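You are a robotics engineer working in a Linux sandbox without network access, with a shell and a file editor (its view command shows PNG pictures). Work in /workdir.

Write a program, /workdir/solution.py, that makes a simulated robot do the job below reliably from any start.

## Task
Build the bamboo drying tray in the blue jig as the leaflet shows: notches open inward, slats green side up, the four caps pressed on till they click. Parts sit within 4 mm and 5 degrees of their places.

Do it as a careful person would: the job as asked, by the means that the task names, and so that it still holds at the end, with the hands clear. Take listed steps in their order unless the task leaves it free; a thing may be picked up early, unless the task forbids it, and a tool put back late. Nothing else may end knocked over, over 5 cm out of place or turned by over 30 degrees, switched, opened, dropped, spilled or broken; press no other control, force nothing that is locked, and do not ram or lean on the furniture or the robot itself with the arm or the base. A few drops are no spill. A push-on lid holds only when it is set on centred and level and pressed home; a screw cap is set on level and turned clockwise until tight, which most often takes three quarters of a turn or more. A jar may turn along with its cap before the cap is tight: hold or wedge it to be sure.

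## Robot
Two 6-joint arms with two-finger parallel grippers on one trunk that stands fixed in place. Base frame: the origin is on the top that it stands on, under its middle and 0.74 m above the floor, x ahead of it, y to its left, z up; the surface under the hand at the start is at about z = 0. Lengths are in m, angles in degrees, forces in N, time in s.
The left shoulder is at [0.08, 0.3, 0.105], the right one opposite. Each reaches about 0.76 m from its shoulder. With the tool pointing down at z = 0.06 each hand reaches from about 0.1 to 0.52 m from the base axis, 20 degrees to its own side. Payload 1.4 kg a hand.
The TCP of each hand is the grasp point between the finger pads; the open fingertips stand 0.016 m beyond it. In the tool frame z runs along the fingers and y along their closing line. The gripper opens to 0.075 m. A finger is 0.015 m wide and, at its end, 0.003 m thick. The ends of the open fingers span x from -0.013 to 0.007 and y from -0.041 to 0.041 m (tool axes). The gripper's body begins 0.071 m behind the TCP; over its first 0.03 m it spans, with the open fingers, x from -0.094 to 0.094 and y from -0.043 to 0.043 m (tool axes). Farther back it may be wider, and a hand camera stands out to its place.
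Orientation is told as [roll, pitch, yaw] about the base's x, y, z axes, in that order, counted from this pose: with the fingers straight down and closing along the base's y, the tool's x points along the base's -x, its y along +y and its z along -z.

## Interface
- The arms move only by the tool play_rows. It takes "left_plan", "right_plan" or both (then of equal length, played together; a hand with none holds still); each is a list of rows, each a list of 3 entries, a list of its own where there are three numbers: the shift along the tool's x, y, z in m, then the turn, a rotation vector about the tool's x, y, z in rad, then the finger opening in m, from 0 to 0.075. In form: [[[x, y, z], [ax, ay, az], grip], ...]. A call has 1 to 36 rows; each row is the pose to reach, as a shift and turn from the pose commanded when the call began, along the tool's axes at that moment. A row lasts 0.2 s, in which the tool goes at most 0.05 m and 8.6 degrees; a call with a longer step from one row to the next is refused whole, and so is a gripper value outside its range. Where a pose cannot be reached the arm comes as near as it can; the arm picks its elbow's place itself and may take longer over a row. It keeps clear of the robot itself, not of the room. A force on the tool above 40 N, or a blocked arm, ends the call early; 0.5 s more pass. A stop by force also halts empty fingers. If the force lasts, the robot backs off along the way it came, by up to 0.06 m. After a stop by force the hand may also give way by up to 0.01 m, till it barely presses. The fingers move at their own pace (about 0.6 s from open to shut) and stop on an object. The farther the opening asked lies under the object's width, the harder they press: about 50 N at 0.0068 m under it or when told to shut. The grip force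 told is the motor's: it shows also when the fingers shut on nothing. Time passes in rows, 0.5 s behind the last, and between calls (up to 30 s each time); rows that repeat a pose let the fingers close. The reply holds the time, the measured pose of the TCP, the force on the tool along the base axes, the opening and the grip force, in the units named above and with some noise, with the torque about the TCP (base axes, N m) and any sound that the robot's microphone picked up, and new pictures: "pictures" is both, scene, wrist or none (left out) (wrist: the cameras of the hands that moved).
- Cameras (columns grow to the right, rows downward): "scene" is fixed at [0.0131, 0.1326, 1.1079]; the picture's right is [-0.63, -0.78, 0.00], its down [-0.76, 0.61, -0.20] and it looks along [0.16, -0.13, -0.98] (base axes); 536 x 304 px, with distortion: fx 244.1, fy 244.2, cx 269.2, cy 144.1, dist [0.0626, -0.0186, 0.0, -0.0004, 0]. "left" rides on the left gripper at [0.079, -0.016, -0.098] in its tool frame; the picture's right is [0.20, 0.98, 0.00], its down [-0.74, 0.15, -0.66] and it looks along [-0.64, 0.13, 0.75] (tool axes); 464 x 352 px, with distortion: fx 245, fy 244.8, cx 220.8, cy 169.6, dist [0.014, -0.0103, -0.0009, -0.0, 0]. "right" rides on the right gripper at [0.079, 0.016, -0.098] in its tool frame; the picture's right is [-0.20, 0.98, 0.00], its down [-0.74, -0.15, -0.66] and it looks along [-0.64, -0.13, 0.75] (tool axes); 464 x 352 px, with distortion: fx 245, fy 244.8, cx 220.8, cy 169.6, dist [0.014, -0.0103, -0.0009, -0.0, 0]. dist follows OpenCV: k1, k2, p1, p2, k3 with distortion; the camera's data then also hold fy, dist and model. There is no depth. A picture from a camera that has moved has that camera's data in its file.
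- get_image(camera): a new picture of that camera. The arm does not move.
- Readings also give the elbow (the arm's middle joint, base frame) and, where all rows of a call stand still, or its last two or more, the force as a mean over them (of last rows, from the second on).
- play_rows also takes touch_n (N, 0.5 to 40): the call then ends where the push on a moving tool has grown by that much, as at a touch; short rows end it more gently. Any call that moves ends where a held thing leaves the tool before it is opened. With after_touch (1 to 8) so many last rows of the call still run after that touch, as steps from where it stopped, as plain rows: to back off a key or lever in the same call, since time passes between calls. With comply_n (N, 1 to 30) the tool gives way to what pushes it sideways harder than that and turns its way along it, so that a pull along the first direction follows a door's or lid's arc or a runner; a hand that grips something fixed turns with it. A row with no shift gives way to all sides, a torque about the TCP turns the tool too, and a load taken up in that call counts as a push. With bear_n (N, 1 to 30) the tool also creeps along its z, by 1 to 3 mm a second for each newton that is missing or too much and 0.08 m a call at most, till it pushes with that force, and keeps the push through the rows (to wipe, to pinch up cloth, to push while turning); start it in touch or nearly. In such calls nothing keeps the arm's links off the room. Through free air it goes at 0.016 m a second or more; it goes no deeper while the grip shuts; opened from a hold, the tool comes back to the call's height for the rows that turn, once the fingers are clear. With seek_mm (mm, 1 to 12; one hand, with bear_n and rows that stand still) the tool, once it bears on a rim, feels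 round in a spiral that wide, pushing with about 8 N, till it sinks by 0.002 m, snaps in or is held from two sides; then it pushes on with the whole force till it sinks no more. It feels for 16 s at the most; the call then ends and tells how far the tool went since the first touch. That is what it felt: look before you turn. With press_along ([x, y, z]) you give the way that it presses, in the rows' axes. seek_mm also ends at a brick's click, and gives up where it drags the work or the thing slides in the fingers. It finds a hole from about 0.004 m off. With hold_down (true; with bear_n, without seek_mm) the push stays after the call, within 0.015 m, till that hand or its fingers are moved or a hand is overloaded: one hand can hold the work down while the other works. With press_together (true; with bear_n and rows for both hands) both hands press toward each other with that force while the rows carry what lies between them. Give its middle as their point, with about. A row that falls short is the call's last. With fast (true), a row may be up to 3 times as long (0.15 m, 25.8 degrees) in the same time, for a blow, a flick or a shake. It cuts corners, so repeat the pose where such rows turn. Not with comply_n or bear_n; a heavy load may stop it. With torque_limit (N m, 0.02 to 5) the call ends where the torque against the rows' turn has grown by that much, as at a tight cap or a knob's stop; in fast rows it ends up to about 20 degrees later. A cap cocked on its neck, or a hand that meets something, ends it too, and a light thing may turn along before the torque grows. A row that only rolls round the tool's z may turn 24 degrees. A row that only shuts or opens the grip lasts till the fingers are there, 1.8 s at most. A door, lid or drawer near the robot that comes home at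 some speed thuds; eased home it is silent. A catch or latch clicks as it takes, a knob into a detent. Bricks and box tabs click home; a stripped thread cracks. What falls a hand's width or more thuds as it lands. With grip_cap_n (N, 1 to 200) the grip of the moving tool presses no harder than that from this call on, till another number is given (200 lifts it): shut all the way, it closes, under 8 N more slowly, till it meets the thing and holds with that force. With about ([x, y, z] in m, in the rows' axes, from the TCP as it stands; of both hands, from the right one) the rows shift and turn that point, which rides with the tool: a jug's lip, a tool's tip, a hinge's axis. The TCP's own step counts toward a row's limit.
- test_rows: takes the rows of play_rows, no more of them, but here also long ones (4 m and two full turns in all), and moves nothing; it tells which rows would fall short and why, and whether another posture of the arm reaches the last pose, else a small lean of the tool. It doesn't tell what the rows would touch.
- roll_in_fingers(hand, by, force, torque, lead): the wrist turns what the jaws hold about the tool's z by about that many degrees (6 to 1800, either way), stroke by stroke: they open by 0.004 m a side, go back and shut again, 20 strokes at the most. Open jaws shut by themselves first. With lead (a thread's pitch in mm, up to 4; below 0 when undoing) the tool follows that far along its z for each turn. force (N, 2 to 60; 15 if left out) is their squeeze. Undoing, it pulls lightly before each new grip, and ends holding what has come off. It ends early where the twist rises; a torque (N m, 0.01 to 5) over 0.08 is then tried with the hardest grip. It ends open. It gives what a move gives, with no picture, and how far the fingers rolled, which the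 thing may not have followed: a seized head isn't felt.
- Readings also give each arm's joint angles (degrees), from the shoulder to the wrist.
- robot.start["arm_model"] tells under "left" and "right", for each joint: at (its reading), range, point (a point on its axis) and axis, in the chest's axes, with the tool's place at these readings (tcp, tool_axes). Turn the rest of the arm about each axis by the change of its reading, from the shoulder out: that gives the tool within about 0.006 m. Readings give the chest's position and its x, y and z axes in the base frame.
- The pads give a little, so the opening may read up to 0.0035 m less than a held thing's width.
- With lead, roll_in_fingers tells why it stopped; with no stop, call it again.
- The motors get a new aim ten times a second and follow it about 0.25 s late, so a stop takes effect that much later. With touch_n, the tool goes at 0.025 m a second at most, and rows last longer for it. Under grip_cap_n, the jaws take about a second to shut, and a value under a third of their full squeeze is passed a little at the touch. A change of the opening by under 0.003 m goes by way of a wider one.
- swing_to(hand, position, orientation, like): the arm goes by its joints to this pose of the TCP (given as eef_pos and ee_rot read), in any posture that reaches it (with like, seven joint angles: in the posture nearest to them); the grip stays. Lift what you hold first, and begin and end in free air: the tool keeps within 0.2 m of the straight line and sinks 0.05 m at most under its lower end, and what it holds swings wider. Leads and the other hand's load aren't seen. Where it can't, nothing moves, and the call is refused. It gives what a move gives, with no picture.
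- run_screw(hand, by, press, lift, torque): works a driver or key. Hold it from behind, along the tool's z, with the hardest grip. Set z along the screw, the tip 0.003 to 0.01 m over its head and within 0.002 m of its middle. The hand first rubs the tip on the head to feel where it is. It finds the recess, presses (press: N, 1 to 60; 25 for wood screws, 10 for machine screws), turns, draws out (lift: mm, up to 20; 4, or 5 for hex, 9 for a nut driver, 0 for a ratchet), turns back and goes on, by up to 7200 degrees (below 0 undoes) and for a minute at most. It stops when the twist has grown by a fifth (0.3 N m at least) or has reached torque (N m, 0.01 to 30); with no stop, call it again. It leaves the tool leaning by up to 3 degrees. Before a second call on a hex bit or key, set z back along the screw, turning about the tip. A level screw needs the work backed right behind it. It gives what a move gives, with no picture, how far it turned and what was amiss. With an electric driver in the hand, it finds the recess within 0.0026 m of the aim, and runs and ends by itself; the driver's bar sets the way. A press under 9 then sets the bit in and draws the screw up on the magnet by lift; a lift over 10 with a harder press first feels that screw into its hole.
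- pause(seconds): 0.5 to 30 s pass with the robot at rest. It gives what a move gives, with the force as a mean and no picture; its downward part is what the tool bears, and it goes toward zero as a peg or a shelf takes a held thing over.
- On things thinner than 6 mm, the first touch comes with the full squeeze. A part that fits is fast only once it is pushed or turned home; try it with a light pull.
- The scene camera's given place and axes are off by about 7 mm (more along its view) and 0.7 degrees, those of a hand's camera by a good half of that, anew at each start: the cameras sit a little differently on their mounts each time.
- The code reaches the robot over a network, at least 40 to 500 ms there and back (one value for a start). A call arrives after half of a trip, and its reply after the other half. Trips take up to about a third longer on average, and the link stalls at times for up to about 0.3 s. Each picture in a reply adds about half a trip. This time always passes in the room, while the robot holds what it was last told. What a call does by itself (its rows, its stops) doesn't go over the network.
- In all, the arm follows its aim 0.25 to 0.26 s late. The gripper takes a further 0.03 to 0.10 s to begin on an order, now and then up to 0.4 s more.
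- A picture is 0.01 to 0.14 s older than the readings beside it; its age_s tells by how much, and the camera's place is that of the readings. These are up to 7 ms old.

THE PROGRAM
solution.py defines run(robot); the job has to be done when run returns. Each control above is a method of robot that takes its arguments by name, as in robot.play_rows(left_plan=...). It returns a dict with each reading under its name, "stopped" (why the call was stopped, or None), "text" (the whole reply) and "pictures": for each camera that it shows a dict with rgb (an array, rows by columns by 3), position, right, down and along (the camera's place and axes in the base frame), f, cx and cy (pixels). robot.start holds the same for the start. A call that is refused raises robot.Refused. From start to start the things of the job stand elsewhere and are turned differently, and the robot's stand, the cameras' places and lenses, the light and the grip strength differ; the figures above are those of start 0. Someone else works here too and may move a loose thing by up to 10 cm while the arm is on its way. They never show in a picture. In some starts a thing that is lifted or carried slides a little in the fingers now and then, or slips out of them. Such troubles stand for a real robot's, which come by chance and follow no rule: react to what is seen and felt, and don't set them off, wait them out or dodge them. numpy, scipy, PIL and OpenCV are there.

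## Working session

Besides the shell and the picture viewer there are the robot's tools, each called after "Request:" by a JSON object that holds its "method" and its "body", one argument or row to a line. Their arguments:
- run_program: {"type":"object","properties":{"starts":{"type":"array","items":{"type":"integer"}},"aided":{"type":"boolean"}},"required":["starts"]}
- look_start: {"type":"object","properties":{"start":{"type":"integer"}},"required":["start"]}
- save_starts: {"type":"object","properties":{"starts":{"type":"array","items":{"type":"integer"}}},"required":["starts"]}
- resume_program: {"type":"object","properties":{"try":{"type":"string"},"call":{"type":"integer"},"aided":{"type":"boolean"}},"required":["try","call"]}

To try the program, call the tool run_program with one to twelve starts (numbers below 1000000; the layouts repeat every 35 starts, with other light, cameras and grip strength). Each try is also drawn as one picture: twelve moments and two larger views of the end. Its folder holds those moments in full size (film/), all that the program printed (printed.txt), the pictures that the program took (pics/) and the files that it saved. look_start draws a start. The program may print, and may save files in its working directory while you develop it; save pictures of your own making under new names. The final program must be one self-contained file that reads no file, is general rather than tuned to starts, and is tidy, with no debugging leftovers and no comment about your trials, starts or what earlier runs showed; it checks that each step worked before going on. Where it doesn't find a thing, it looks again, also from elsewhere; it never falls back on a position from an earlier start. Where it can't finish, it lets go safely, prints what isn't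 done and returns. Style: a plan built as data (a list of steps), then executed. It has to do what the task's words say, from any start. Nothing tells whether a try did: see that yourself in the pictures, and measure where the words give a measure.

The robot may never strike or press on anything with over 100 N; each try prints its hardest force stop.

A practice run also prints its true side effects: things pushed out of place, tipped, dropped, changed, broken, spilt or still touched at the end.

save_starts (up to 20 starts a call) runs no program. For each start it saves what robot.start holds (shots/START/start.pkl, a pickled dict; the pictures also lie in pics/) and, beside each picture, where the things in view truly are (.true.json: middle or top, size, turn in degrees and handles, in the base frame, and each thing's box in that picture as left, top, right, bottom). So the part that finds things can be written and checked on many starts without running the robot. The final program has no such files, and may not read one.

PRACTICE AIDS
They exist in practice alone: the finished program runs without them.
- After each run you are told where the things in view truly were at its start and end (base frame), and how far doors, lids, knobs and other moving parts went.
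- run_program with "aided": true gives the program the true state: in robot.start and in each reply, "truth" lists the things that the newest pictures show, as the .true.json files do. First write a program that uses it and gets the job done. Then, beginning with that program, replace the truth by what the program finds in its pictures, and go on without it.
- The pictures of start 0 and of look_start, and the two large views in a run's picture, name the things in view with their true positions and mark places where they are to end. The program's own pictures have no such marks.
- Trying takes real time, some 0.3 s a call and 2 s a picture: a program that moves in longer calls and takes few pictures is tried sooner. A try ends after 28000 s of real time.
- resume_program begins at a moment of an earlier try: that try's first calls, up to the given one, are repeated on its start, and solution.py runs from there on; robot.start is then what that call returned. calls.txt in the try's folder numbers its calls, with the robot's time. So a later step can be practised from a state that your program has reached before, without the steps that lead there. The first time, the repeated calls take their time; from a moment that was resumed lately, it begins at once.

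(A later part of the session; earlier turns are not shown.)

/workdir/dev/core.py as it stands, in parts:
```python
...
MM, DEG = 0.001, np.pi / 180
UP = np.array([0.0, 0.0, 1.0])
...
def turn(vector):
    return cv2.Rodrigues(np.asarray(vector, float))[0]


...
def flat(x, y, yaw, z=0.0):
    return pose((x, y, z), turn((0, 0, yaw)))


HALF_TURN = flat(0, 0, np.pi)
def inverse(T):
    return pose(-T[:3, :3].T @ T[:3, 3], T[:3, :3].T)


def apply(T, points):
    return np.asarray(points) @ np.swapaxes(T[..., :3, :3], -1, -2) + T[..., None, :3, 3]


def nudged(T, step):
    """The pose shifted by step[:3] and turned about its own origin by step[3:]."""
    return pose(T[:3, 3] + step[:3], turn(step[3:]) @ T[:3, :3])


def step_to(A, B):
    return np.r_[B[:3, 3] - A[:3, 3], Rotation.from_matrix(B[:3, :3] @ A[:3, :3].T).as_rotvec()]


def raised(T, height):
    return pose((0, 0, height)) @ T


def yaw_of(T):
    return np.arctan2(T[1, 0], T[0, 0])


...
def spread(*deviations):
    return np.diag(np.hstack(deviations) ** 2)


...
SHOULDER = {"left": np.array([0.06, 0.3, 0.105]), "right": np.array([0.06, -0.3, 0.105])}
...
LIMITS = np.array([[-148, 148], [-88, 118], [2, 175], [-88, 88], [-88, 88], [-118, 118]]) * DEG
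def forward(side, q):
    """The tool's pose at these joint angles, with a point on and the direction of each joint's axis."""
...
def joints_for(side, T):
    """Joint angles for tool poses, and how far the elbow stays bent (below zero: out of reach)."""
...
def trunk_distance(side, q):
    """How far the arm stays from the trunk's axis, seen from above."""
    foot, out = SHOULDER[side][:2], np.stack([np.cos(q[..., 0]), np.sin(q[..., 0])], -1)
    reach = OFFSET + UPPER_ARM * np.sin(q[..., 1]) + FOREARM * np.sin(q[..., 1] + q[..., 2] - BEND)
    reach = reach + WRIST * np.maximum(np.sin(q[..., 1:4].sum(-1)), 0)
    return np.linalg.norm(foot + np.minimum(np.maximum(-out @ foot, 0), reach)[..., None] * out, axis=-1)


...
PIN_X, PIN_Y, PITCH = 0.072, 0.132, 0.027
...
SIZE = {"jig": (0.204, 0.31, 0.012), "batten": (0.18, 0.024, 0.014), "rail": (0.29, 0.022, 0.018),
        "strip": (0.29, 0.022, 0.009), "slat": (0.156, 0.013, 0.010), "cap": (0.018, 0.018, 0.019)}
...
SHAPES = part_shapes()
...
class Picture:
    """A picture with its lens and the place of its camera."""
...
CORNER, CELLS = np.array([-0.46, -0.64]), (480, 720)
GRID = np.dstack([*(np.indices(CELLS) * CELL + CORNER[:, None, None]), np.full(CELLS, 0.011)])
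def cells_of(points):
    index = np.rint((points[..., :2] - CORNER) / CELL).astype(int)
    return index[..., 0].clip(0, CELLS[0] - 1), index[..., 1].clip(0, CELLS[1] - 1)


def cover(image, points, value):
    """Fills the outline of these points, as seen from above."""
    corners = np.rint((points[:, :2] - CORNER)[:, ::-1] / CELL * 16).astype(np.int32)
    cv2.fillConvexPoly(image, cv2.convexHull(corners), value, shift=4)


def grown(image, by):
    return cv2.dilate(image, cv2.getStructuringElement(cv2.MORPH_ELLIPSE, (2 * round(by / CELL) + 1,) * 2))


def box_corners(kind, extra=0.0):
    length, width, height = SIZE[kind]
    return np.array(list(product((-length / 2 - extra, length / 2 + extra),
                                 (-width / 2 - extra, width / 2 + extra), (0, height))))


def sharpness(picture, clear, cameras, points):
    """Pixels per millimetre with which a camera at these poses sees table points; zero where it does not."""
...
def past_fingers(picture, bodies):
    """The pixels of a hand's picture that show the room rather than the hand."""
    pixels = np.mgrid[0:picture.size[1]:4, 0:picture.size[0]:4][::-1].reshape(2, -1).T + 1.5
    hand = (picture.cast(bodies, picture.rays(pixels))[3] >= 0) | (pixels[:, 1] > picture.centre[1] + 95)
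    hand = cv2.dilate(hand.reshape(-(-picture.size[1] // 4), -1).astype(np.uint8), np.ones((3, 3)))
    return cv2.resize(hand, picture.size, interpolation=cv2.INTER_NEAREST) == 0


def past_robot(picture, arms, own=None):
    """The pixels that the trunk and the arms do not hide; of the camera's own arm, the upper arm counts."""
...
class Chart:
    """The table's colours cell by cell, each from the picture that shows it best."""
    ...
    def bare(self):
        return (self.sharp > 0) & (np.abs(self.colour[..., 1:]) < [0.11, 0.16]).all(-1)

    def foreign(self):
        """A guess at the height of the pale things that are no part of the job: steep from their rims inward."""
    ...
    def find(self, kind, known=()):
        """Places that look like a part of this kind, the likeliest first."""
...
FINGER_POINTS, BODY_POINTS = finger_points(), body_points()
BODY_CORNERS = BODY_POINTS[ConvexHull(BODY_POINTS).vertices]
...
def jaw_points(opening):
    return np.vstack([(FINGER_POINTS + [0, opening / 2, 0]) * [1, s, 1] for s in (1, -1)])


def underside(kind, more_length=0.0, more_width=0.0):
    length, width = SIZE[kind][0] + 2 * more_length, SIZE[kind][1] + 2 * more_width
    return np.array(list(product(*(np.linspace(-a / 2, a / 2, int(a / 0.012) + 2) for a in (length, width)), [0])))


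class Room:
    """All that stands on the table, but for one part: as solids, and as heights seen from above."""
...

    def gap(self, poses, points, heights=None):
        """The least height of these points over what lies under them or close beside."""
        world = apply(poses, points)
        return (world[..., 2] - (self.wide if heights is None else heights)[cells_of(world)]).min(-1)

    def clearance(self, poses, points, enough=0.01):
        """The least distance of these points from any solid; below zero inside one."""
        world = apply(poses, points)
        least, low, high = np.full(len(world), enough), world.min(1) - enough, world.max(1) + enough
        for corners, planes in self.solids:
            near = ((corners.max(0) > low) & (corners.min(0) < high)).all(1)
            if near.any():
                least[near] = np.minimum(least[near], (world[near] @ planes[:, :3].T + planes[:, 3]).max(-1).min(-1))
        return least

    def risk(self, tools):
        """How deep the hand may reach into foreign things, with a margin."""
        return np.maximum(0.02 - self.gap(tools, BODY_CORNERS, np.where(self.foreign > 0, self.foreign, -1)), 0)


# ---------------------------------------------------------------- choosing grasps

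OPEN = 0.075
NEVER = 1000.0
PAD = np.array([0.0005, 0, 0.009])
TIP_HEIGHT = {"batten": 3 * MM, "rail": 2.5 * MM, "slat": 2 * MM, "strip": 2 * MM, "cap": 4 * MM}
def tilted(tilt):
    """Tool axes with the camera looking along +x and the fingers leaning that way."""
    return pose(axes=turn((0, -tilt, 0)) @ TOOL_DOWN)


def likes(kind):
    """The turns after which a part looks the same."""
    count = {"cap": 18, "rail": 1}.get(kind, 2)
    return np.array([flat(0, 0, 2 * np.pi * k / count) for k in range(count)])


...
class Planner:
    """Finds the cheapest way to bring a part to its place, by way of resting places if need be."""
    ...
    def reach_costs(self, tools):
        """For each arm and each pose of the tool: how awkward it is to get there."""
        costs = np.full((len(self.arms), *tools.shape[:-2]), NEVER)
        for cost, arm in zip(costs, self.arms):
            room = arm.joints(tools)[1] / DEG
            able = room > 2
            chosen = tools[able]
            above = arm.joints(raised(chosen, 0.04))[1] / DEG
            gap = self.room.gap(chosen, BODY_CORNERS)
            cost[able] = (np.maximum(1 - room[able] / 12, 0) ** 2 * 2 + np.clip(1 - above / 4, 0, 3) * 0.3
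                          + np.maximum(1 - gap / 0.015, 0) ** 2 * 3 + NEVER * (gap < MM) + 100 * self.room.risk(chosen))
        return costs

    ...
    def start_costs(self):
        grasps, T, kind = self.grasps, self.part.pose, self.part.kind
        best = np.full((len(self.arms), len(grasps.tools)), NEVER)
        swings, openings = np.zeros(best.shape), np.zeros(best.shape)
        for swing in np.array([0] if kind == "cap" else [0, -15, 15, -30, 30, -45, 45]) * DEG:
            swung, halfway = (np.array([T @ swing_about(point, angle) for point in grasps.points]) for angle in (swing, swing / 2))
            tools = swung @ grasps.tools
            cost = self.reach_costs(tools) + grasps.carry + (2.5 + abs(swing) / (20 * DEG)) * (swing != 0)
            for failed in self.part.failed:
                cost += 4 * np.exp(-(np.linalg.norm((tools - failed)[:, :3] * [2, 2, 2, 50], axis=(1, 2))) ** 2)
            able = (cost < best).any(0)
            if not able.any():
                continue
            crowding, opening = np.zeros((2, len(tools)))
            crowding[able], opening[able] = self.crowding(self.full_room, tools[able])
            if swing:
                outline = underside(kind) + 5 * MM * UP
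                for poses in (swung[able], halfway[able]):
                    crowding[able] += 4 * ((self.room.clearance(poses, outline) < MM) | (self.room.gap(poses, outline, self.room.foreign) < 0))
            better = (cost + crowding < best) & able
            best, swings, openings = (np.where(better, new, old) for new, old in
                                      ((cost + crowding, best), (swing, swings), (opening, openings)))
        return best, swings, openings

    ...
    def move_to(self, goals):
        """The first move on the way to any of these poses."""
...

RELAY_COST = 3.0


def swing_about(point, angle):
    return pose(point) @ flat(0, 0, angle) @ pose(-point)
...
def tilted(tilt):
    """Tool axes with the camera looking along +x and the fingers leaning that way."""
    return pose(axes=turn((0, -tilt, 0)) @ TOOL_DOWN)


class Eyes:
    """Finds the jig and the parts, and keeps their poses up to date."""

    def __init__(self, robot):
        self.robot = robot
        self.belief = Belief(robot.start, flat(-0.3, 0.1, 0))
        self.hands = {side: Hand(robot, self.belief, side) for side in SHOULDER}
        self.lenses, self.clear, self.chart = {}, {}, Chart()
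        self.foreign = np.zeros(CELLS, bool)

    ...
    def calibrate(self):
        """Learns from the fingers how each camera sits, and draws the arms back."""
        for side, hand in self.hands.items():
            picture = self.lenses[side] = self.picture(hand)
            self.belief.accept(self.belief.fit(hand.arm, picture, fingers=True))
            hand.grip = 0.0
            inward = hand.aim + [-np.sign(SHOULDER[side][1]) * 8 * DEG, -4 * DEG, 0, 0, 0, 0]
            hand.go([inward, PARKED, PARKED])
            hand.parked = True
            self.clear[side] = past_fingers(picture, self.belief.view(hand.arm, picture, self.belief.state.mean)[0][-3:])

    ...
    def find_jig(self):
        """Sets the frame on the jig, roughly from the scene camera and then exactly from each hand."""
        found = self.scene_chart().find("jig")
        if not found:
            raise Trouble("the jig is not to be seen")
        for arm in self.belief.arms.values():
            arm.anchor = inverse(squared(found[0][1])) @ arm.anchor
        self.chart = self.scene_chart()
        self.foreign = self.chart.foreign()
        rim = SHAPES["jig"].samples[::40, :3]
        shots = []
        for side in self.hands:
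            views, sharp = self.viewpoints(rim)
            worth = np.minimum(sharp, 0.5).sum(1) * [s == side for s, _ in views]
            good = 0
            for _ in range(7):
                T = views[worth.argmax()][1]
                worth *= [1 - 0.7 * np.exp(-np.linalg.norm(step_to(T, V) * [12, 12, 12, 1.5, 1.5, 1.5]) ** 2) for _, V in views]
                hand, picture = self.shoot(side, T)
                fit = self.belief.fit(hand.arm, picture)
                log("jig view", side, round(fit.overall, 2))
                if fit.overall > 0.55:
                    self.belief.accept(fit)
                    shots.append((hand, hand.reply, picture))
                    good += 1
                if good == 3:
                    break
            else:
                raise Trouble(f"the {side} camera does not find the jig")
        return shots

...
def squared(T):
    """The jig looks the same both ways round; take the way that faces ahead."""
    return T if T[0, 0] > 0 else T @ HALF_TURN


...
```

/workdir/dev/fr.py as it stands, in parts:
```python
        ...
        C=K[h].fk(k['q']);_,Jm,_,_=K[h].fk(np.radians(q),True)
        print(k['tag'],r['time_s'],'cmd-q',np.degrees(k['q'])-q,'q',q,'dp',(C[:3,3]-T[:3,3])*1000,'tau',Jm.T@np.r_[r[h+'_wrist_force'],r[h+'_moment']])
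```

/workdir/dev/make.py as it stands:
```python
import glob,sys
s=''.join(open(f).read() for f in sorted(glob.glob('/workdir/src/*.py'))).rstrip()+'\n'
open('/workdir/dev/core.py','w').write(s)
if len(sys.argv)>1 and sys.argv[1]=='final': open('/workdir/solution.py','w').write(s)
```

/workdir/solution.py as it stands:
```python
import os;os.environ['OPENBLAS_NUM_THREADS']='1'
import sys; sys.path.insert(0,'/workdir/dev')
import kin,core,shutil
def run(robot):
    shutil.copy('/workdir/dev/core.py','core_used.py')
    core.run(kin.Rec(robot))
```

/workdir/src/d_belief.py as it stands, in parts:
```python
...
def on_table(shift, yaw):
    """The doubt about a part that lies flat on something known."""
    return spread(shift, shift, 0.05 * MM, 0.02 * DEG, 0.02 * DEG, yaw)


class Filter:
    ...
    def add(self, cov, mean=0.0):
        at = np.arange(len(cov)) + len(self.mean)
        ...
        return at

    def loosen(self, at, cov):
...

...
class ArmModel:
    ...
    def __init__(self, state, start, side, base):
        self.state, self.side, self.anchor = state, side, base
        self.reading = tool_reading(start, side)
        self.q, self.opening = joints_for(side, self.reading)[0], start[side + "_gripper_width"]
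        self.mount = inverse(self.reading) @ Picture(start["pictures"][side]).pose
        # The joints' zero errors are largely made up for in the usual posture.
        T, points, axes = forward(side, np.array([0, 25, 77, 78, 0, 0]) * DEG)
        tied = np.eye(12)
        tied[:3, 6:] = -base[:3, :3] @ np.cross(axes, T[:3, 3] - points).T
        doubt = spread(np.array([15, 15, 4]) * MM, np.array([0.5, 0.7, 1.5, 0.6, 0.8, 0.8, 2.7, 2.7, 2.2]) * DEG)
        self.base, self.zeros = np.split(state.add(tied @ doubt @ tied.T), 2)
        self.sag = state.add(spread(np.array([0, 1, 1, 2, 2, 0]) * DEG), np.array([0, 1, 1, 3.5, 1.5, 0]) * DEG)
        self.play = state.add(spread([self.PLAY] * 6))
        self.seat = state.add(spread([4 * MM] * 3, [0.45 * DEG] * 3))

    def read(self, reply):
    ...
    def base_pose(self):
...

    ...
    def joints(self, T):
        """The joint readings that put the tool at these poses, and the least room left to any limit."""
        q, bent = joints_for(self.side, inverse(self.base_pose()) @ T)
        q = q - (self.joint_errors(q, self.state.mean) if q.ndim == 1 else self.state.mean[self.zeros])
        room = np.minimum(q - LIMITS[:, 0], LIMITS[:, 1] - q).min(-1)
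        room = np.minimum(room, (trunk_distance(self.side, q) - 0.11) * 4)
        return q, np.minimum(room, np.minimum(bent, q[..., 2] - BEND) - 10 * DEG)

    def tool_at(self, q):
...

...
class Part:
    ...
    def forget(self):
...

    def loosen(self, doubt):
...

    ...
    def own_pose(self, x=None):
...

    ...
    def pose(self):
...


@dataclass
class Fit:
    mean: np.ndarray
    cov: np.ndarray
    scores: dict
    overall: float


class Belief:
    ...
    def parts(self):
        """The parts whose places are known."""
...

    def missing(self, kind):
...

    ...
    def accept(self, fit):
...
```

```bash
cd /workdir && python3 - <<'E'
def sub(fn,a,b,cnt=1):
    s=open(fn).read();assert a in s,(fn,a);open(fn,'w').write(s.replace(a,b,cnt))
sub('src/d_belief.py','''        q, bent = joints_for(self.side, inverse(self.base_pose()) @ T)
''','''        T = inverse(self.base_pose()) @ T
        q, bent = joints_for(self.side, T)
''')
sub('src/d_belief.py','''        room = np.minimum(room, (trunk_distance(self.side, q) - 0.11) * 4)
''','''        palm = apply(T, [[-0.02, 0, -0.1]])[..., 0, :]
        from_other = np.hypot(np.maximum(palm[..., 0] - 0.27, 0), palm[..., 1] + SHOULDER[self.side][1])
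        room = np.minimum(room, np.minimum(trunk_distance(self.side, q) - 0.11, from_other - 0.18) * 4)
''')
sub('src/f_room.py','''    def risk(self, tools):
        """How deep the hand may reach into foreign things, with a margin."""
        return np.maximum(0.02 - self.gap(tools, BODY_CORNERS, np.where(self.foreign > 0, self.foreign, -1)), 0)
''','')
sub('src/f_room.py','''        return least

''','''        return least


def risk(foreign, poses, points=BODY_CORNERS):
    """How deep these points may reach into foreign things, with a margin."""
    world = apply(poses, points)
    height = foreign[cells_of(world)]
    return ((height > 0) * np.maximum(height + 0.02 - world[..., 2], 0)).max(-1)
''')
sub('src/f_room.py','self.room.risk(chosen)','risk(self.room.foreign, chosen)')
sub('src/f_room.py','(self.room.gap(poses, outline, self.room.foreign) < 0)','(risk(self.room.foreign, poses, outline) > 0)')
sub('src/f_room.py','''    def gap(self, poses, points, heights=None):''','''    def gap(self, poses, points):''')
sub('src/f_room.py','(self.wide if heights is None else heights)[cells_of(world)]','self.wide[cells_of(world)]')
sub('src/f_room.py','''RELAY_COST = 3.0


''','')
sub('src/f_room.py','''NEVER = 1000.0
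''','''NEVER, RELAY_COST = 1000.0, 3.0
''')
E
cat > src/g_hand.py <<'E'
# ---------------------------------------------------------------- moving an arm

TRAVEL_HEIGHT = 0.088
PARKED = np.array([0, -25, 105, 75, 0, 0]) * DEG
# Shaking the joints by about their friction's dead band lets them come to rest on their aim.
SHAKE = np.array([0.5, 0.8, -0.5, 0.8, 0.8, 0.8]) * DEG


class Trouble(Exception):
    """A step went wrong in a way that another attempt may mend."""


class Hand:
    def __init__(self, robot, belief, side, foreign):
        self.robot, self.belief, self.side, self.arm, self.foreign = robot, belief, side, belief.arms[side], foreign
        self.aim, self.grip, self.reply, self.parked, self.heard = self.arm.q, OPEN, robot.start, False, ""

    @property
    def tool(self):
        return self.arm.tool()[0]

    @property
    def load(self):
        return next((part for part in self.belief.parts if part.holder is self.arm), None)

    @property
    def foot(self):
        return apply(self.arm.base_pose(), [SHOULDER[self.side]])[0] * [1, 1, 0]

    def play(self, path, picture=False, **options):
        """Sends joint aims, one a row, with rows put in between where a step is long."""
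        aims = [self.aim]
        for q in path:
            step = step_to(forward(self.side, aims[-1])[0], forward(self.side, q)[0])
            angle = max(np.linalg.norm(step[3:]), np.abs(q - aims[-1]).max())
            aims += list(np.linspace(aims[-1], q, int(max(np.linalg.norm(step[:3]) / 0.035, angle / (7 * DEG))) + 2)[1:])
        self.parked = False
        for first in range(1, len(aims), 36):
            origin, chunk = inverse(forward(self.side, self.aim)[0]), aims[first:first + 36]
            steps = [step_to(np.eye(4), origin @ forward(self.side, q)[0]) for q in chunk]
            rows = [[step[:3].tolist(), step[3:].tolist(), float(self.grip)] for step in steps]
            extra = {"pictures": "wrist"} if picture and first + 36 >= len(aims) else {}
            self.reply = self.robot.play_rows(**{self.side + "_plan": rows}, **extra, **options)
            self.arm.read(self.reply)
            self.heard += self.reply["text"]
            self.aim = self.arm.q if self.reply["stopped"] else chunk[-1]
            if self.reply["stopped"]:
                return False
        return True

    def go(self, path, picture=False, **options):
        if not self.play(path, picture, **options):
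            raise Trouble(f"the {self.side} arm {self.reply['stopped']}")

    def set_grip(self, opening, picture=False):
        self.grip = float(np.clip(opening, 0, OPEN))
        self.go([self.aim] * 4, picture)

    def outline(self):
        """Points on the fingers, the hand and its load."""
        points = [jaw_points(self.grip)[::5], BODY_CORNERS]
        if self.load:
            points.append(apply(self.load.own_pose(), underside(self.load.kind)))
        return np.vstack(points)

    def within_reach(self, T, wary=False):
        """Joint angles for this pose, drawn in toward the shoulder as far as the arm or foreign things ask."""
        inward = (self.foot - T[:3, 3]) * [1, 1, 0]
        tries = np.tile(T, (30, 1, 1))
        tries[:, :3, 3] += np.arange(30)[:, None] * 0.005 * inward / np.linalg.norm(inward)
        room = np.minimum(self.arm.joints(tries)[1], DEG) - (wary and risk(self.foreign, tries, self.outline()))
        q = self.arm.joints(tries[np.argmax(room >= room.max() - 0.1 * DEG)])[0]
        return np.clip(q, LIMITS[:, 0] + DEG / 2, LIMITS[:, 1] - DEG / 2)

    def line(self, A, B, pace=0.012):
        step = step_to(A, B)
        count = int(max(np.linalg.norm(step[:3]), 0.15 * np.linalg.norm(step[3:])) / pace) + 1
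        return [self.within_reach(nudged(A, step * (i + 1) / count)) for i in range(count)]

    def aloft(self, T):
        """The pose raised till the fingers and their load pass over all parts."""
        return raised(T, max(0, TRAVEL_HEIGHT - apply(T, self.outline())[:, 2].min()))

    def arc(self, A, B):
        """A path round the arm's foot along which a level load stays level."""
        foot = self.foot

        def polar(T):
            x, y, z = T[:3, 3] - foot
            ahead = T[:3, 1] @ [-1j, 1, 0]
            heading = np.arctan2(y, x) + np.angle(ahead / (x + 1j * y))
            return np.array([np.arctan2(y, x), np.hypot(x, y), z, heading]), turn(-heading * UP) @ T[:3, :3]

        (a, axes_a), (b, axes_b) = polar(A), polar(B)
        tilt = step_to(pose(axes=axes_a), pose(axes=axes_b))[3:]
        count = int(np.abs(np.r_[(b - a) * [12, 35, 35, 9], tilt * 9]).max()) + 1
        path = []
        for share in np.arange(1, count + 1) / count:
            swing, radius, z, heading = a + share * (b - a)
            position = foot + [radius * np.cos(swing), radius * np.sin(swing), z]
            T = pose(position, turn(heading * UP) @ turn(share * tilt) @ axes_a)
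            path.append(self.within_reach(self.aloft(T), wary=True))
        return path

    def travel(self, T, picture=False):
        """Up, across and down to this pose; it ends at rest."""
        here = self.arm.tool_at(self.aim)
        up = self.line(here, self.aloft(here))
        across = self.arc(self.arm.tool_at(up[-1]), self.arm.tool_at(self.within_reach(self.aloft(T))))
        over = self.line(self.arm.tool_at(across[-1]), self.aloft(T))
        down = self.line(self.arm.tool_at(over[-1]), T)
        self.go(up + up[-1:] + across + over + down + down[-1:] * 2, picture)

    def glide(self, T, picture=False, pace=0.008):
        path = self.line(self.arm.tool_at(self.aim), T, pace)
        self.go(path + path[-1:] * 2, picture)

    def settle(self, T, picture=False, pace=0.006, shake=1.0):
        """Goes to a pose nearby with shaking joints, so that it keeps to the line and comes to rest on the pose."""
        path = self.line(self.arm.tool_at(self.aim), T, pace)
        widths = np.r_[np.full(len(path), 0.55), np.linspace(shake, 0, int(14 * shake) + 1)]
        path += path[-1:] * (len(widths) - len(path))
        self.go([q + SHAKE * width * (-1) ** (len(path) - i) for i, (q, width) in enumerate(zip(path, widths))], picture)
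        log("   settle", np.round((self.arm.q - self.aim) / DEG, 2), np.round(step_to(T, self.tool)[:3] / MM, 1))

    def park(self):
        if not self.parked:
            self.travel(self.arm.tool_at(PARKED))
            self.parked = True


E
cat > src/h_eyes.py <<'E'
# ---------------------------------------------------------------- looking

SEEN = 0.42


def squared(T):
    """The jig looks the same both ways round; take the way that faces ahead."""
    return T if T[0, 0] > 0 else T @ HALF_TURN


def ends(kind):
    return np.array([[-SIZE[kind][0] / 2, 0, 0], [SIZE[kind][0] / 2, 0, 0]]) * (kind != "cap")


@dataclass
class Shot:
    hand: Hand
    reply: dict
    picture: Picture
    clear: np.ndarray


class Eyes:
    """Finds the jig and the parts, and keeps their poses up to date."""

    def __init__(self, robot):
        self.robot, self.belief = robot, Belief(robot.start, flat(-0.3, 0.1, 0))
        self.foreign, self.bare = np.zeros(CELLS, np.float32), np.zeros(CELLS, np.uint8)
        self.hands = {side: Hand(robot, self.belief, side, self.foreign) for side in SHOULDER}
        self.lenses, self.clear = {}, {}

    def use(self, side):
        for other in self.hands.values():
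            if other.side != side:
                other.park()
        return self.hands[side]

    def picture(self, hand):
        pictures = hand.reply.get("pictures") or {}
        if hand.side not in pictures:
            pictures = self.robot.get_image(camera=hand.side)["pictures"]
        return Picture(pictures[hand.side])

    def look(self, hand, part=None, doubts=()):
        """Corrects the state from the hand's picture.  True if it shows the part, within one of these doubts."""
        picture, state = self.picture(hand), self.belief.state
        before, fits = state.cov.copy(), []
        for doubt in doubts or [None]:
            state.cov = before.copy()
            if doubt is not None:
                part.loosen(doubt)
            fits.append(self.belief.fit(hand.arm, picture))
            if fits[-1].score(part) > 0.7:
                break
        state.cov = before
        fit = max(fits, key=lambda fit: fit.score(part) - 0.04 * fits.index(fit))
        log("   look %.2f" % fit.overall, [round(fit.score(part), 2) for fit in fits], fit.scores.get(part, (0, 0))[1])
        note(self, picture, fit, hand)
        if fit.overall > SEEN and fit.score(part) > SEEN:
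            self.belief.accept(fit)
            return True
        return False

    def calibrate(self):
        """Learns from the fingers how each camera sits, and draws the arms back."""
        for side, hand in self.hands.items():
            self.belief.accept(self.belief.fit(hand.arm, self.picture(hand), fingers=True))
            hand.grip = 0.0
            inward = hand.aim + [-np.sign(SHOULDER[side][1]) * 8 * DEG, -4 * DEG, 0, 0, 0, 0]
            hand.go([inward, PARKED, PARKED, PARKED], picture=True)
            hand.parked = True
            picture = self.lenses[side] = self.picture(hand)
            fit = self.belief.fit(hand.arm, picture, fingers=True)
            log("fingers", fit.overall)
            self.clear[side] = past_fingers(picture, self.belief.view(hand.arm, picture, self.belief.state.mean)[0][-3:])

    def scene_chart(self):
        picture, chart = Picture(self.robot.get_image(camera="scene")["pictures"]["scene"]), Chart()
        picture.pose = self.belief.arms["right"].base_pose() @ picture.pose
        chart.add(picture, past_robot(picture, self.belief.arms.values()))
        return chart

    def viewpoints(self, points, sides=SHOULDER):
        """All safe poses to look from, with their cameras' places and how sharply each shows these points."""
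        room, views, cameras, sharp = Room(self.belief, self.foreign), [], [], []
        for side in sides:
            hand = self.hands[side]
            tools = hand.arm.base_pose() @ pose(SHOULDER[side] * [1, 1, 0]) @ VIEWS
            tools = tools[(hand.arm.joints(tools)[1] > 2 * DEG) & (room.gap(tools, BODY_POINTS) > 0.03)
                          & (risk(self.foreign, tools) == 0)]
            camera = tools @ inverse(hand.tool) @ hand.arm.camera(self.belief.state.mean)[0]
            views += [(side, T) for T in tools]
            cameras.append(camera[:, :3, 3])
            sharp.append(sharpness(self.lenses[side], self.clear[side], camera, points)[0])
        return views, np.vstack(cameras), np.vstack(sharp)

    def best_views(self, views, worth, count):
        """The worthiest views, unlike each other."""
        tools = np.array([T for _, T in views])
        for _ in range(count):
            side, T = views[worth.argmax()]
            worth = worth * (1 - 0.8 * np.exp(-(((tools - T)[:, :3] * [1, 1, 1, 10]) ** 2).sum((1, 2))))
            yield side, T

    def shoot(self, side, T):
        hand = self.use(side)
        here = hand.arm.tool_at(hand.aim)
        if hand.grip > 0 and hand.aloft(here)[2, 3] > here[2, 3] + 5 * MM:
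            hand.glide(hand.aloft(here))
        hand.grip = 0.0
        hand.travel(T, picture=True)
        picture = self.picture(hand)
        picture.pose = hand.arm.camera(self.belief.state.mean)[0]
        return Shot(hand, hand.reply, picture, self.clear[side] & past_robot(picture, self.belief.arms.values(), hand.arm))

    def refit(self, shot):
        shot.hand.arm.read(shot.reply)
        fit = self.belief.fit(shot.hand.arm, shot.picture)
        shot.hand.arm.read(shot.hand.reply)
        return fit

    def find_jig(self):
        """Sets the frame on the jig, roughly from the scene camera and then exactly from each hand."""
        found = self.scene_chart().find("jig")
        if not found:
            raise Trouble("the jig is not to be seen")
        for arm in self.belief.arms.values():
            arm.anchor = inverse(squared(found[0][1])) @ arm.anchor
        self.foreign[:] = self.scene_chart().foreign()
        shots = []
        for side in ("left", "right"):
            views, _, sharp = self.viewpoints(SHAPES["jig"].samples[::40, :3], [side])
            good = 0
            for view in self.best_views(views, np.minimum(sharp, 0.5).sum(1), 7):
                shot = self.shoot(*view)
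                fit = self.refit(shot)
                log("jig view", side, round(fit.overall, 2))
                if fit.overall > 0.55:
                    self.belief.accept(fit)
                    shots.append(shot)
                    good += 1
                if good == 3:
                    break
            else:
                raise Trouble(f"the {side} camera does not find the jig")
        return shots

    def survey(self, centre=(0, 0), radius=1.0, shots=(), seed=0):
        """Looks over the table round a point, sharply enough to tell every part, and finds those that are missing."""
        points, chance = GRID[::12, ::12].reshape(-1, 3), np.random.default_rng(seed)
        reach = np.min([np.linalg.norm(points - hand.foot, axis=1) for hand in self.hands.values()], 0)
        behind = points[:, 0] < self.hands["left"].foot[0] - 0.1
        points = points[(reach < 0.76) & ~behind & (np.abs(points[:, 1]) < 0.5) & (self.foreign[cells_of(points)] == 0)
                        & (np.linalg.norm(points[:, :2] - centre, axis=1) < radius)]
        views, _, sharp = self.viewpoints(points)
        sharp = np.clip(sharp - 0.2, 0, 0.3 if radius > 0.3 else 0.6) * chance.uniform(0.85, 1, (len(views), 1))
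        seen, chosen = np.zeros(len(points)), []
        for shot in shots:
            seen = np.maximum(seen, np.clip(sharpness(shot.picture, shot.clear, shot.picture.pose, points)[0] - 0.2, 0, 0.3))
        while len(chosen) < 4 + 12 * radius:
            gain = np.maximum(sharp - seen, 0).sum(1)
            chosen.append(views[gain.argmax()])
            seen = np.maximum(seen, sharp[gain.argmax()])
        chosen.sort(key=lambda view: (self.hands[view[0]].parked, view[0], self.hands[view[0]].arm.joints(view[1])[0][0]))
        shots = list(shots)
        for view in chosen:
            shots.append(self.shoot(*view))
            fit = self.refit(shots[-1])
            if fit.overall > 0.55:
                self.belief.accept(fit)
        chart = Chart()
        for shot in shots:
            shot.hand.arm.read(shot.reply)
            shot.picture.pose = shot.hand.arm.camera(self.belief.state.mean)[0]
            chart.add(shot.picture, shot.clear)
        for kinds in (("slat", "rail", "batten", "strip"), ("cap",)):
            self.identify(chart, shots, [kind for kind in kinds if self.belief.missing(kind)])
        for shot in shots:
            fit = self.refit(shot)
            if fit.overall > 0.5:
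                self.belief.accept(fit)
        return chart

    def identify(self, chart, shots, kinds):
        """Tries what looks like a missing part against the pictures, and keeps what fits best."""
        trials = [(*self.trial(self.belief.missing(kind)[0], T @ way, shots), kind) for kind in kinds
                  for _, T in chart.find(kind, self.belief.parts)[:len(self.belief.missing(kind)) + 4]
                  for way in ((np.eye(4), HALF_TURN) if kind == "rail" else [np.eye(4)])]
        for score, T, kind in sorted(trials, key=lambda trial: -trial[0]):
            core = underside(kind, -4 * MM, -4 * MM) + 5 * MM * UP
            free = Room(self.belief, self.foreign).clearance(T[None], core)[0] > 0
            log("  trial", kind, round(score, 2), T[:2, 3].round(3), free, bool(self.belief.missing(kind)))
            if score > SEEN and free and self.belief.missing(kind):
                self.belief.missing(kind)[0].put(T, on_table(3 * MM, 1.5 * DEG * (kind != "cap")))

    def trial(self, part, T, shots):
        """How well the part, put about here, fits the pictures that show the place best; and where it then lies."""
        points = apply(T, underside(part.kind))
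        worth = [np.sqrt(sharpness(shot.picture, shot.clear, shot.picture.pose, points)[0]).sum() for shot in shots]
        scores = [(0, 4)]
        for i in np.argsort(worth)[::-1][:3]:
            part.put(T, on_table(6 * MM, 2.5 * DEG * (part.kind != "cap")))
            fit = self.refit(shots[i])
            scores.append(fit.scores.get(part, (0, 0)))
            if scores[-1][0] > SEEN:
                T = part.own_pose(fit.mean)
        part.forget()
        score, count = np.array(scores).T
        return np.average(score, weights=count), T

    def inspect(self, hand, part, doubts):
        """Looks at a part that was set down from its side, where a raised end shows."""
        points = apply(part.pose, ends(part.kind) + SIZE[part.kind][2] * UP)
        views, cameras, sharp = self.viewpoints(np.vstack([points, points.mean(0) + 0.02 * UP]), [hand.side])
        rays = points[None] - cameras[:, None]
        rays /= np.linalg.norm(rays, axis=2, keepdims=True)
        oblique = np.abs(rays @ part.pose[:3, 1]) if part.kind != "cap" else np.linalg.norm(rays[..., :2], axis=2)
        way = np.linalg.norm((np.array([T for _, T in views]) - hand.tool)[:, :3] * [1, 1, 1, 4], axis=(1, 2))
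        worth = (sharp.min(1) + 0.05 * sharp.mean(1)) * (0.1 + np.minimum(oblique, 0.55).min(1)) / (4 + way)
        for view in self.best_views(views, worth, 3):
            self.shoot(*view)
            if self.look(hand, part, doubts):
                return True
        return False


VIEWS = np.array([flat(0, 0, swing * DEG) @ flat(radius, 0, roll * DEG, z) @ tilted(tilt * DEG)
                  for swing, radius, roll, (tilt, z) in
                  product(range(-96, 97, 8), np.arange(0.18, 0.55, 0.06), range(-105, 106, 35),
                          ((0, 0.11), (15, 0.17), (20, 0.11), (28, 0.22)))])


E
cat > src/i_job.py <<'E'
# ---------------------------------------------------------------- the job

@dataclass
class Step:
    kind: str
    x: float
    y: float

    def __str__(self):
        return f"the {self.kind} at x = {self.x:+.3f}, y = {self.y:+.3f} of the jig"


def make_plan():
    """The leaflet's steps in their order."""
    sides = (1, -1)
    return ([Step("batten", 0, s * PIN_Y) for s in sides]
            + [Step("rail", s * PIN_X, 0) for s in sides]
            + [Step("slat", 0, k * PITCH) for k in range(-4, 5)]
            + [Step("strip", s * PIN_X, 0) for s in sides]
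            + [Step("cap", s * PIN_X, t * PIN_Y) for s in sides for t in sides])


# For each kind: the height of its underside in place, and how far above that it meets what guides it.
LEVEL = {"batten": 0.012, "rail": 0.026, "slat": 0.0362, "strip": 0.046, "cap": 0.0552}
ENTRY = {"batten": 0.0062, "rail": 0.041, "slat": 0.0081, "strip": 0.021, "cap": 0.0118}
IN_HAND = spread(np.array([1.0, 0.3, 0.7]) * MM, np.array([0.4, 0.7, 0.4]) * DEG)
CREEP = spread(np.array([0.3, 0.05, 0.2]) * MM, np.array([0.05, 0.2, 0.05]) * DEG)
SLIDE = spread(np.array([6, 0.3, 4]) * MM, np.array([0.4, 5, 0.4]) * DEG)


def askew(shift, angle):
    return spread([shift] * 3, [angle] * 3)


def levelled(T, z):
    return flat(T[0, 3], T[1, 3], yaw_of(T), z)


class Job:
    def __init__(self, robot):
        self.eyes = Eyes(robot)
        self.belief, self.hands = self.eyes.belief, self.eyes.hands

    def placed(self, kind):
        return [part for part in self.belief.parts if part.kind == kind and part.slot]

    def goal(self, step):
        """The pose for this step's part, from where the parts under it truly lie."""
        z = LEVEL[step.kind]
        if step.kind == "batten":
            return flat(step.x, step.y, 0, z)
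        if step.kind == "slat":
            rails = sorted(self.placed("rail"), key=lambda rail: rail.slot.x)
            a, b = (apply(rail.pose, [[np.sign(rail.slot.x) * step.y, 0, 0]])[0] for rail in rails)
        else:
            pins = np.vstack([apply(batten.pose, [[-PIN_X, 0, 0], [PIN_X, 0, 0]]) for batten in self.placed("batten")])
            ys = (step.y, step.y) if step.kind == "cap" else (-np.sign(step.x) * PIN_Y, np.sign(step.x) * PIN_Y)
            a, b = (pins[np.linalg.norm(pins[:, :2] - [step.x, y], axis=1).argmin()] for y in ys)
        return flat(*(a + b)[:2] / 2, np.arctan2(b[1] - a[1], b[0] - a[0]), z)

    def nearest_goal(self, step, T):
        goals = self.goal(step) @ likes(step.kind)
        return goals[np.argmax(goals[:, :2, 0] @ T[:2, 0])]

    def miss(self, part, T):
        """How far each end of the part is from where it would be in this pose."""
        return apply(part.pose, ends(part.kind)) - apply(T, ends(part.kind))

    def choose(self, step):
        """The cheapest move that brings a loose part to this step's place, or nearer to it."""
        loose = [part for part in self.belief.parts if part.kind == step.kind and not part.slot]
        planners = sorted((Planner(self.belief, self.eyes.foreign, self.eyes.bare, part) for part in loose),
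                          key=lambda planner: planner.start.min())
        moves = [planner.move_to(self.goal(step) @ likes(step.kind)) for planner in planners[:2]]
        return min(moves, key=lambda move: move.cost, default=None)

    def take(self, move):
        hand, part, width = self.eyes.use(move.side), move.part, SIZE[move.part.kind][1]
        planned, round_ = part.pose, part.kind == "cap"
        hand.grip = max(move.opening, 0.05)
        hand.travel(raised(planned @ move.tool, 0.04), picture=True)
        if not self.eyes.look(hand, part, [on_table(s * 1.5 * MM, s * 0.7 * DEG * (not round_)) for s in (1, 6)]):
            part.forget()
            raise Trouble(f"the {part.kind} is not where it was")
        if np.abs(self.miss(part, planned)).max() > 5 * MM:
            raise Trouble(f"the {part.kind} has been moved")
        hand.grip = move.opening
        hand.settle(raised(part.pose @ move.tool, SIZE[part.kind][2] + 2 * MM), picture=True)
        self.eyes.look(hand, part)
        hand.settle(part.pose @ move.tool, pace=0.002, shake=0.55)
        log("  at grasp", np.round(step_to(part.pose @ move.tool, hand.tool) * np.repeat([1 / MM, 1 / DEG], 3), 1))
        part.failed.append(hand.tool)
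        cover(self.eyes.bare, apply(part.pose, box_corners(part.kind, 0.012)), 1)
        before = hand.tool
        hand.set_grip(0)
        log("  width", hand.arm.opening, np.round(step_to(before, hand.tool) * np.repeat([1 / MM, 1 / DEG], 3), 1))
        if not width - 4 * MM < hand.arm.opening < width + 2 * MM:
            raise Trouble(f"the fingers did not get the {part.kind}")
        part.put(clamped(inverse(hand.tool) @ part.pose, round_), IN_HAND, hand.arm)
        hand.glide(raised(hand.tool, 0.025), picture=True, pace=0.004)
        self.watch(hand, part)
        part.failed.pop()

    def watch(self, hand, part):
        before = part.own_pose()
        if hand.arm.opening < SIZE[part.kind][1] - 5 * MM or not self.eyes.look(hand, part, [CREEP, SLIDE]):
            raise Trouble(f"the {part.kind} is no longer seen in the hand")
        log("   in hand", np.round(step_to(before, part.own_pose()) * np.repeat([1 / MM, 1 / DEG], 3), 1),
            np.round(part.doubt() * np.repeat([1 / MM, 1 / DEG], 3), 2))

    def put(self, move, step):
        hand, part = self.hands[move.side], move.part
        entry = ENTRY[part.kind] if move.final else 2 * MM

        def target():
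            return self.nearest_goal(step, move.target) if move.final else move.target

        def tool(height):
            return raised(target(), height) @ inverse(part.own_pose())

        hand.travel(tool(entry + 0.018), picture=True)
        self.watch(hand, part)
        if move.final:
            for _ in range(5):
                hand.settle(tool(entry + 3 * MM), picture=True)
                self.watch(hand, part)
                miss = self.miss(part, target())
                log("  miss", np.round(miss / MM, 1).tolist())
                if np.abs(miss[:, :2]).max() < 0.7 * MM:
                    break
        height = entry
        while height > 0:
            height = max(height - (0.009 if height == entry else 0.018), 0)
            hand.settle(tool(height - 1.5 * MM * (height == 0)), picture=True, pace=0.0015, shake=0.55)
            self.watch(hand, part)
            miss = self.miss(part, raised(target(), height))
            log("  down", np.round(miss / MM, 1).tolist(), hand.reply[hand.side + "_wrist_force"])
            if miss[:, 2].mean() > 4 * MM:
                break
        if part.kind == "cap" and move.final:
            for depth in (4, 8, 12, 16, 20, 25, 30):
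                hand.heard = ""
                ok = hand.play(hand.line(hand.arm.tool_at(hand.aim), tool(-depth * MM), 0.002))
                log("  press", depth, np.round(self.miss(part, target())[0] / MM, 1), hand.reply[hand.side + "_wrist_force"], "click" in hand.heard, hand.reply["stopped"])
                if "click" in hand.heard or not ok:
                    log(hand.heard)
                    break
            hand.glide(hand.tool)
        self.release(hand)
        if not self.eyes.inspect(hand, part, [askew(1.5 * MM, DEG), askew(6 * MM, 4 * DEG)]):
            part.forget()
            raise Trouble(f"the {part.kind} is not where it was set down")
        miss = self.miss(part, target())
        log("  result", np.round(miss / MM, 1).tolist(), np.round(part.doubt() * np.repeat([1 / MM, 1 / DEG], 3), 2))
        if np.abs(miss).max() < (2.5 * MM if move.final else 0.02):
            part.put(levelled(part.pose, target()[2, 3]), on_table(0.7 * MM, 0.3 * DEG * (part.kind != "cap")))
            part.slot = step if move.final else None
        for other in self.belief.parts[1:]:
            other.loosen(on_table(0.2 * MM, 0.1 * DEG * (other.kind != "cap")))

    def release(self, hand):
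        part = hand.load
        if part:
            part.put(part.pose, askew(0.5 * MM, 0.3 * DEG))
        hand.set_grip(max(hand.grip, hand.arm.opening + 8 * MM))
        hand.settle(raised(hand.tool, 0.02), pace=0.004, shake=0)

    def carry_out(self, step):
        for _ in range(5):
            if any(part.slot is step for part in self.belief.parts):
                return True
            move = self.choose(step)
            if not move or move.cost >= NEVER:
                return False
            log(f"{step}: {move.side} cost {move.cost:.1f} tilt {np.degrees(np.arccos(-move.tool[2, 2])):.0f} at {move.tool[0, 3]:.3f}",
                f"swing {move.swing / DEG:.0f} opening {move.opening:.3f} final {move.final} call {getattr(self.eyes.robot, 'n', 0)}")
            try:
                self.take(move)
                self.put(move, step)
            except Trouble as trouble:
                log("TROUBLE", trouble)
                self.release(self.hands[move.side])
                if self.belief.missing(step.kind):
                    self.eyes.survey()
        return False

    def run(self, plan):
        eyes = self.eyes
        eyes.calibrate()
        chart = eyes.survey(shots=eyes.find_jig())
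        eyes.bare[:] = chart.bare()
        eyes.foreign[:] = np.where(chart.sharp > 0.2, np.minimum(chart.foreign(), grown(eyes.foreign, 0.03)), eyes.foreign)
        for step in plan:
            if not self.carry_out(step):
                print("Not done:", step)
                break
        for hand in self.hands.values():
            hand.park()


def clamped(T, round_):
    """A part's pose in the tool's frame once the jaws have squared and centred it."""
    across = T[1, :3] * ([1, 1, 0] if round_ else [0, 1, 0])
    across = T[:3, :3] @ across / np.linalg.norm(across)
    axis = np.cross(across, [0, 1, 0])
    T = pose(PAD) @ pose(axes=turn(axis / np.sinc(np.arccos(min(across[1], 1)) / np.pi))) @ pose(-PAD) @ T
    return pose((0, -T[1, 3], 0)) @ T


def log(*words):
    print(*words)


def note(*things):
    pass


def run(robot):
    Job(robot).run(make_plan())
E
rm src/h_job.py; python3 - <<'E'
def sub(fn,a,b,cnt=1):
    s=open(fn).read();assert a in s,(fn,a);open(fn,'w').write(s.replace(a,b,cnt))
sub('/workdir/src/d_belief.py','''@dataclass
class Fit:
    mean: np.ndarray
    cov: np.ndarray
    scores: dict
    overall: float
''','''@dataclass(eq=False)
class Fit:
    mean: np.ndarray
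    cov: np.ndarray
    scores: dict
    overall: float

    def score(self, part):
        """The share of this part's edges that the picture shows."""
        score, count = self.scores.get(part, (0, 0))
        return score * count / (count + 2) if part else self.overall
''')
E
python3 dev/make.py; python3 -m pyflakes dev/core.py 2>/dev/null | head; echo ok
```

```text
ok
```

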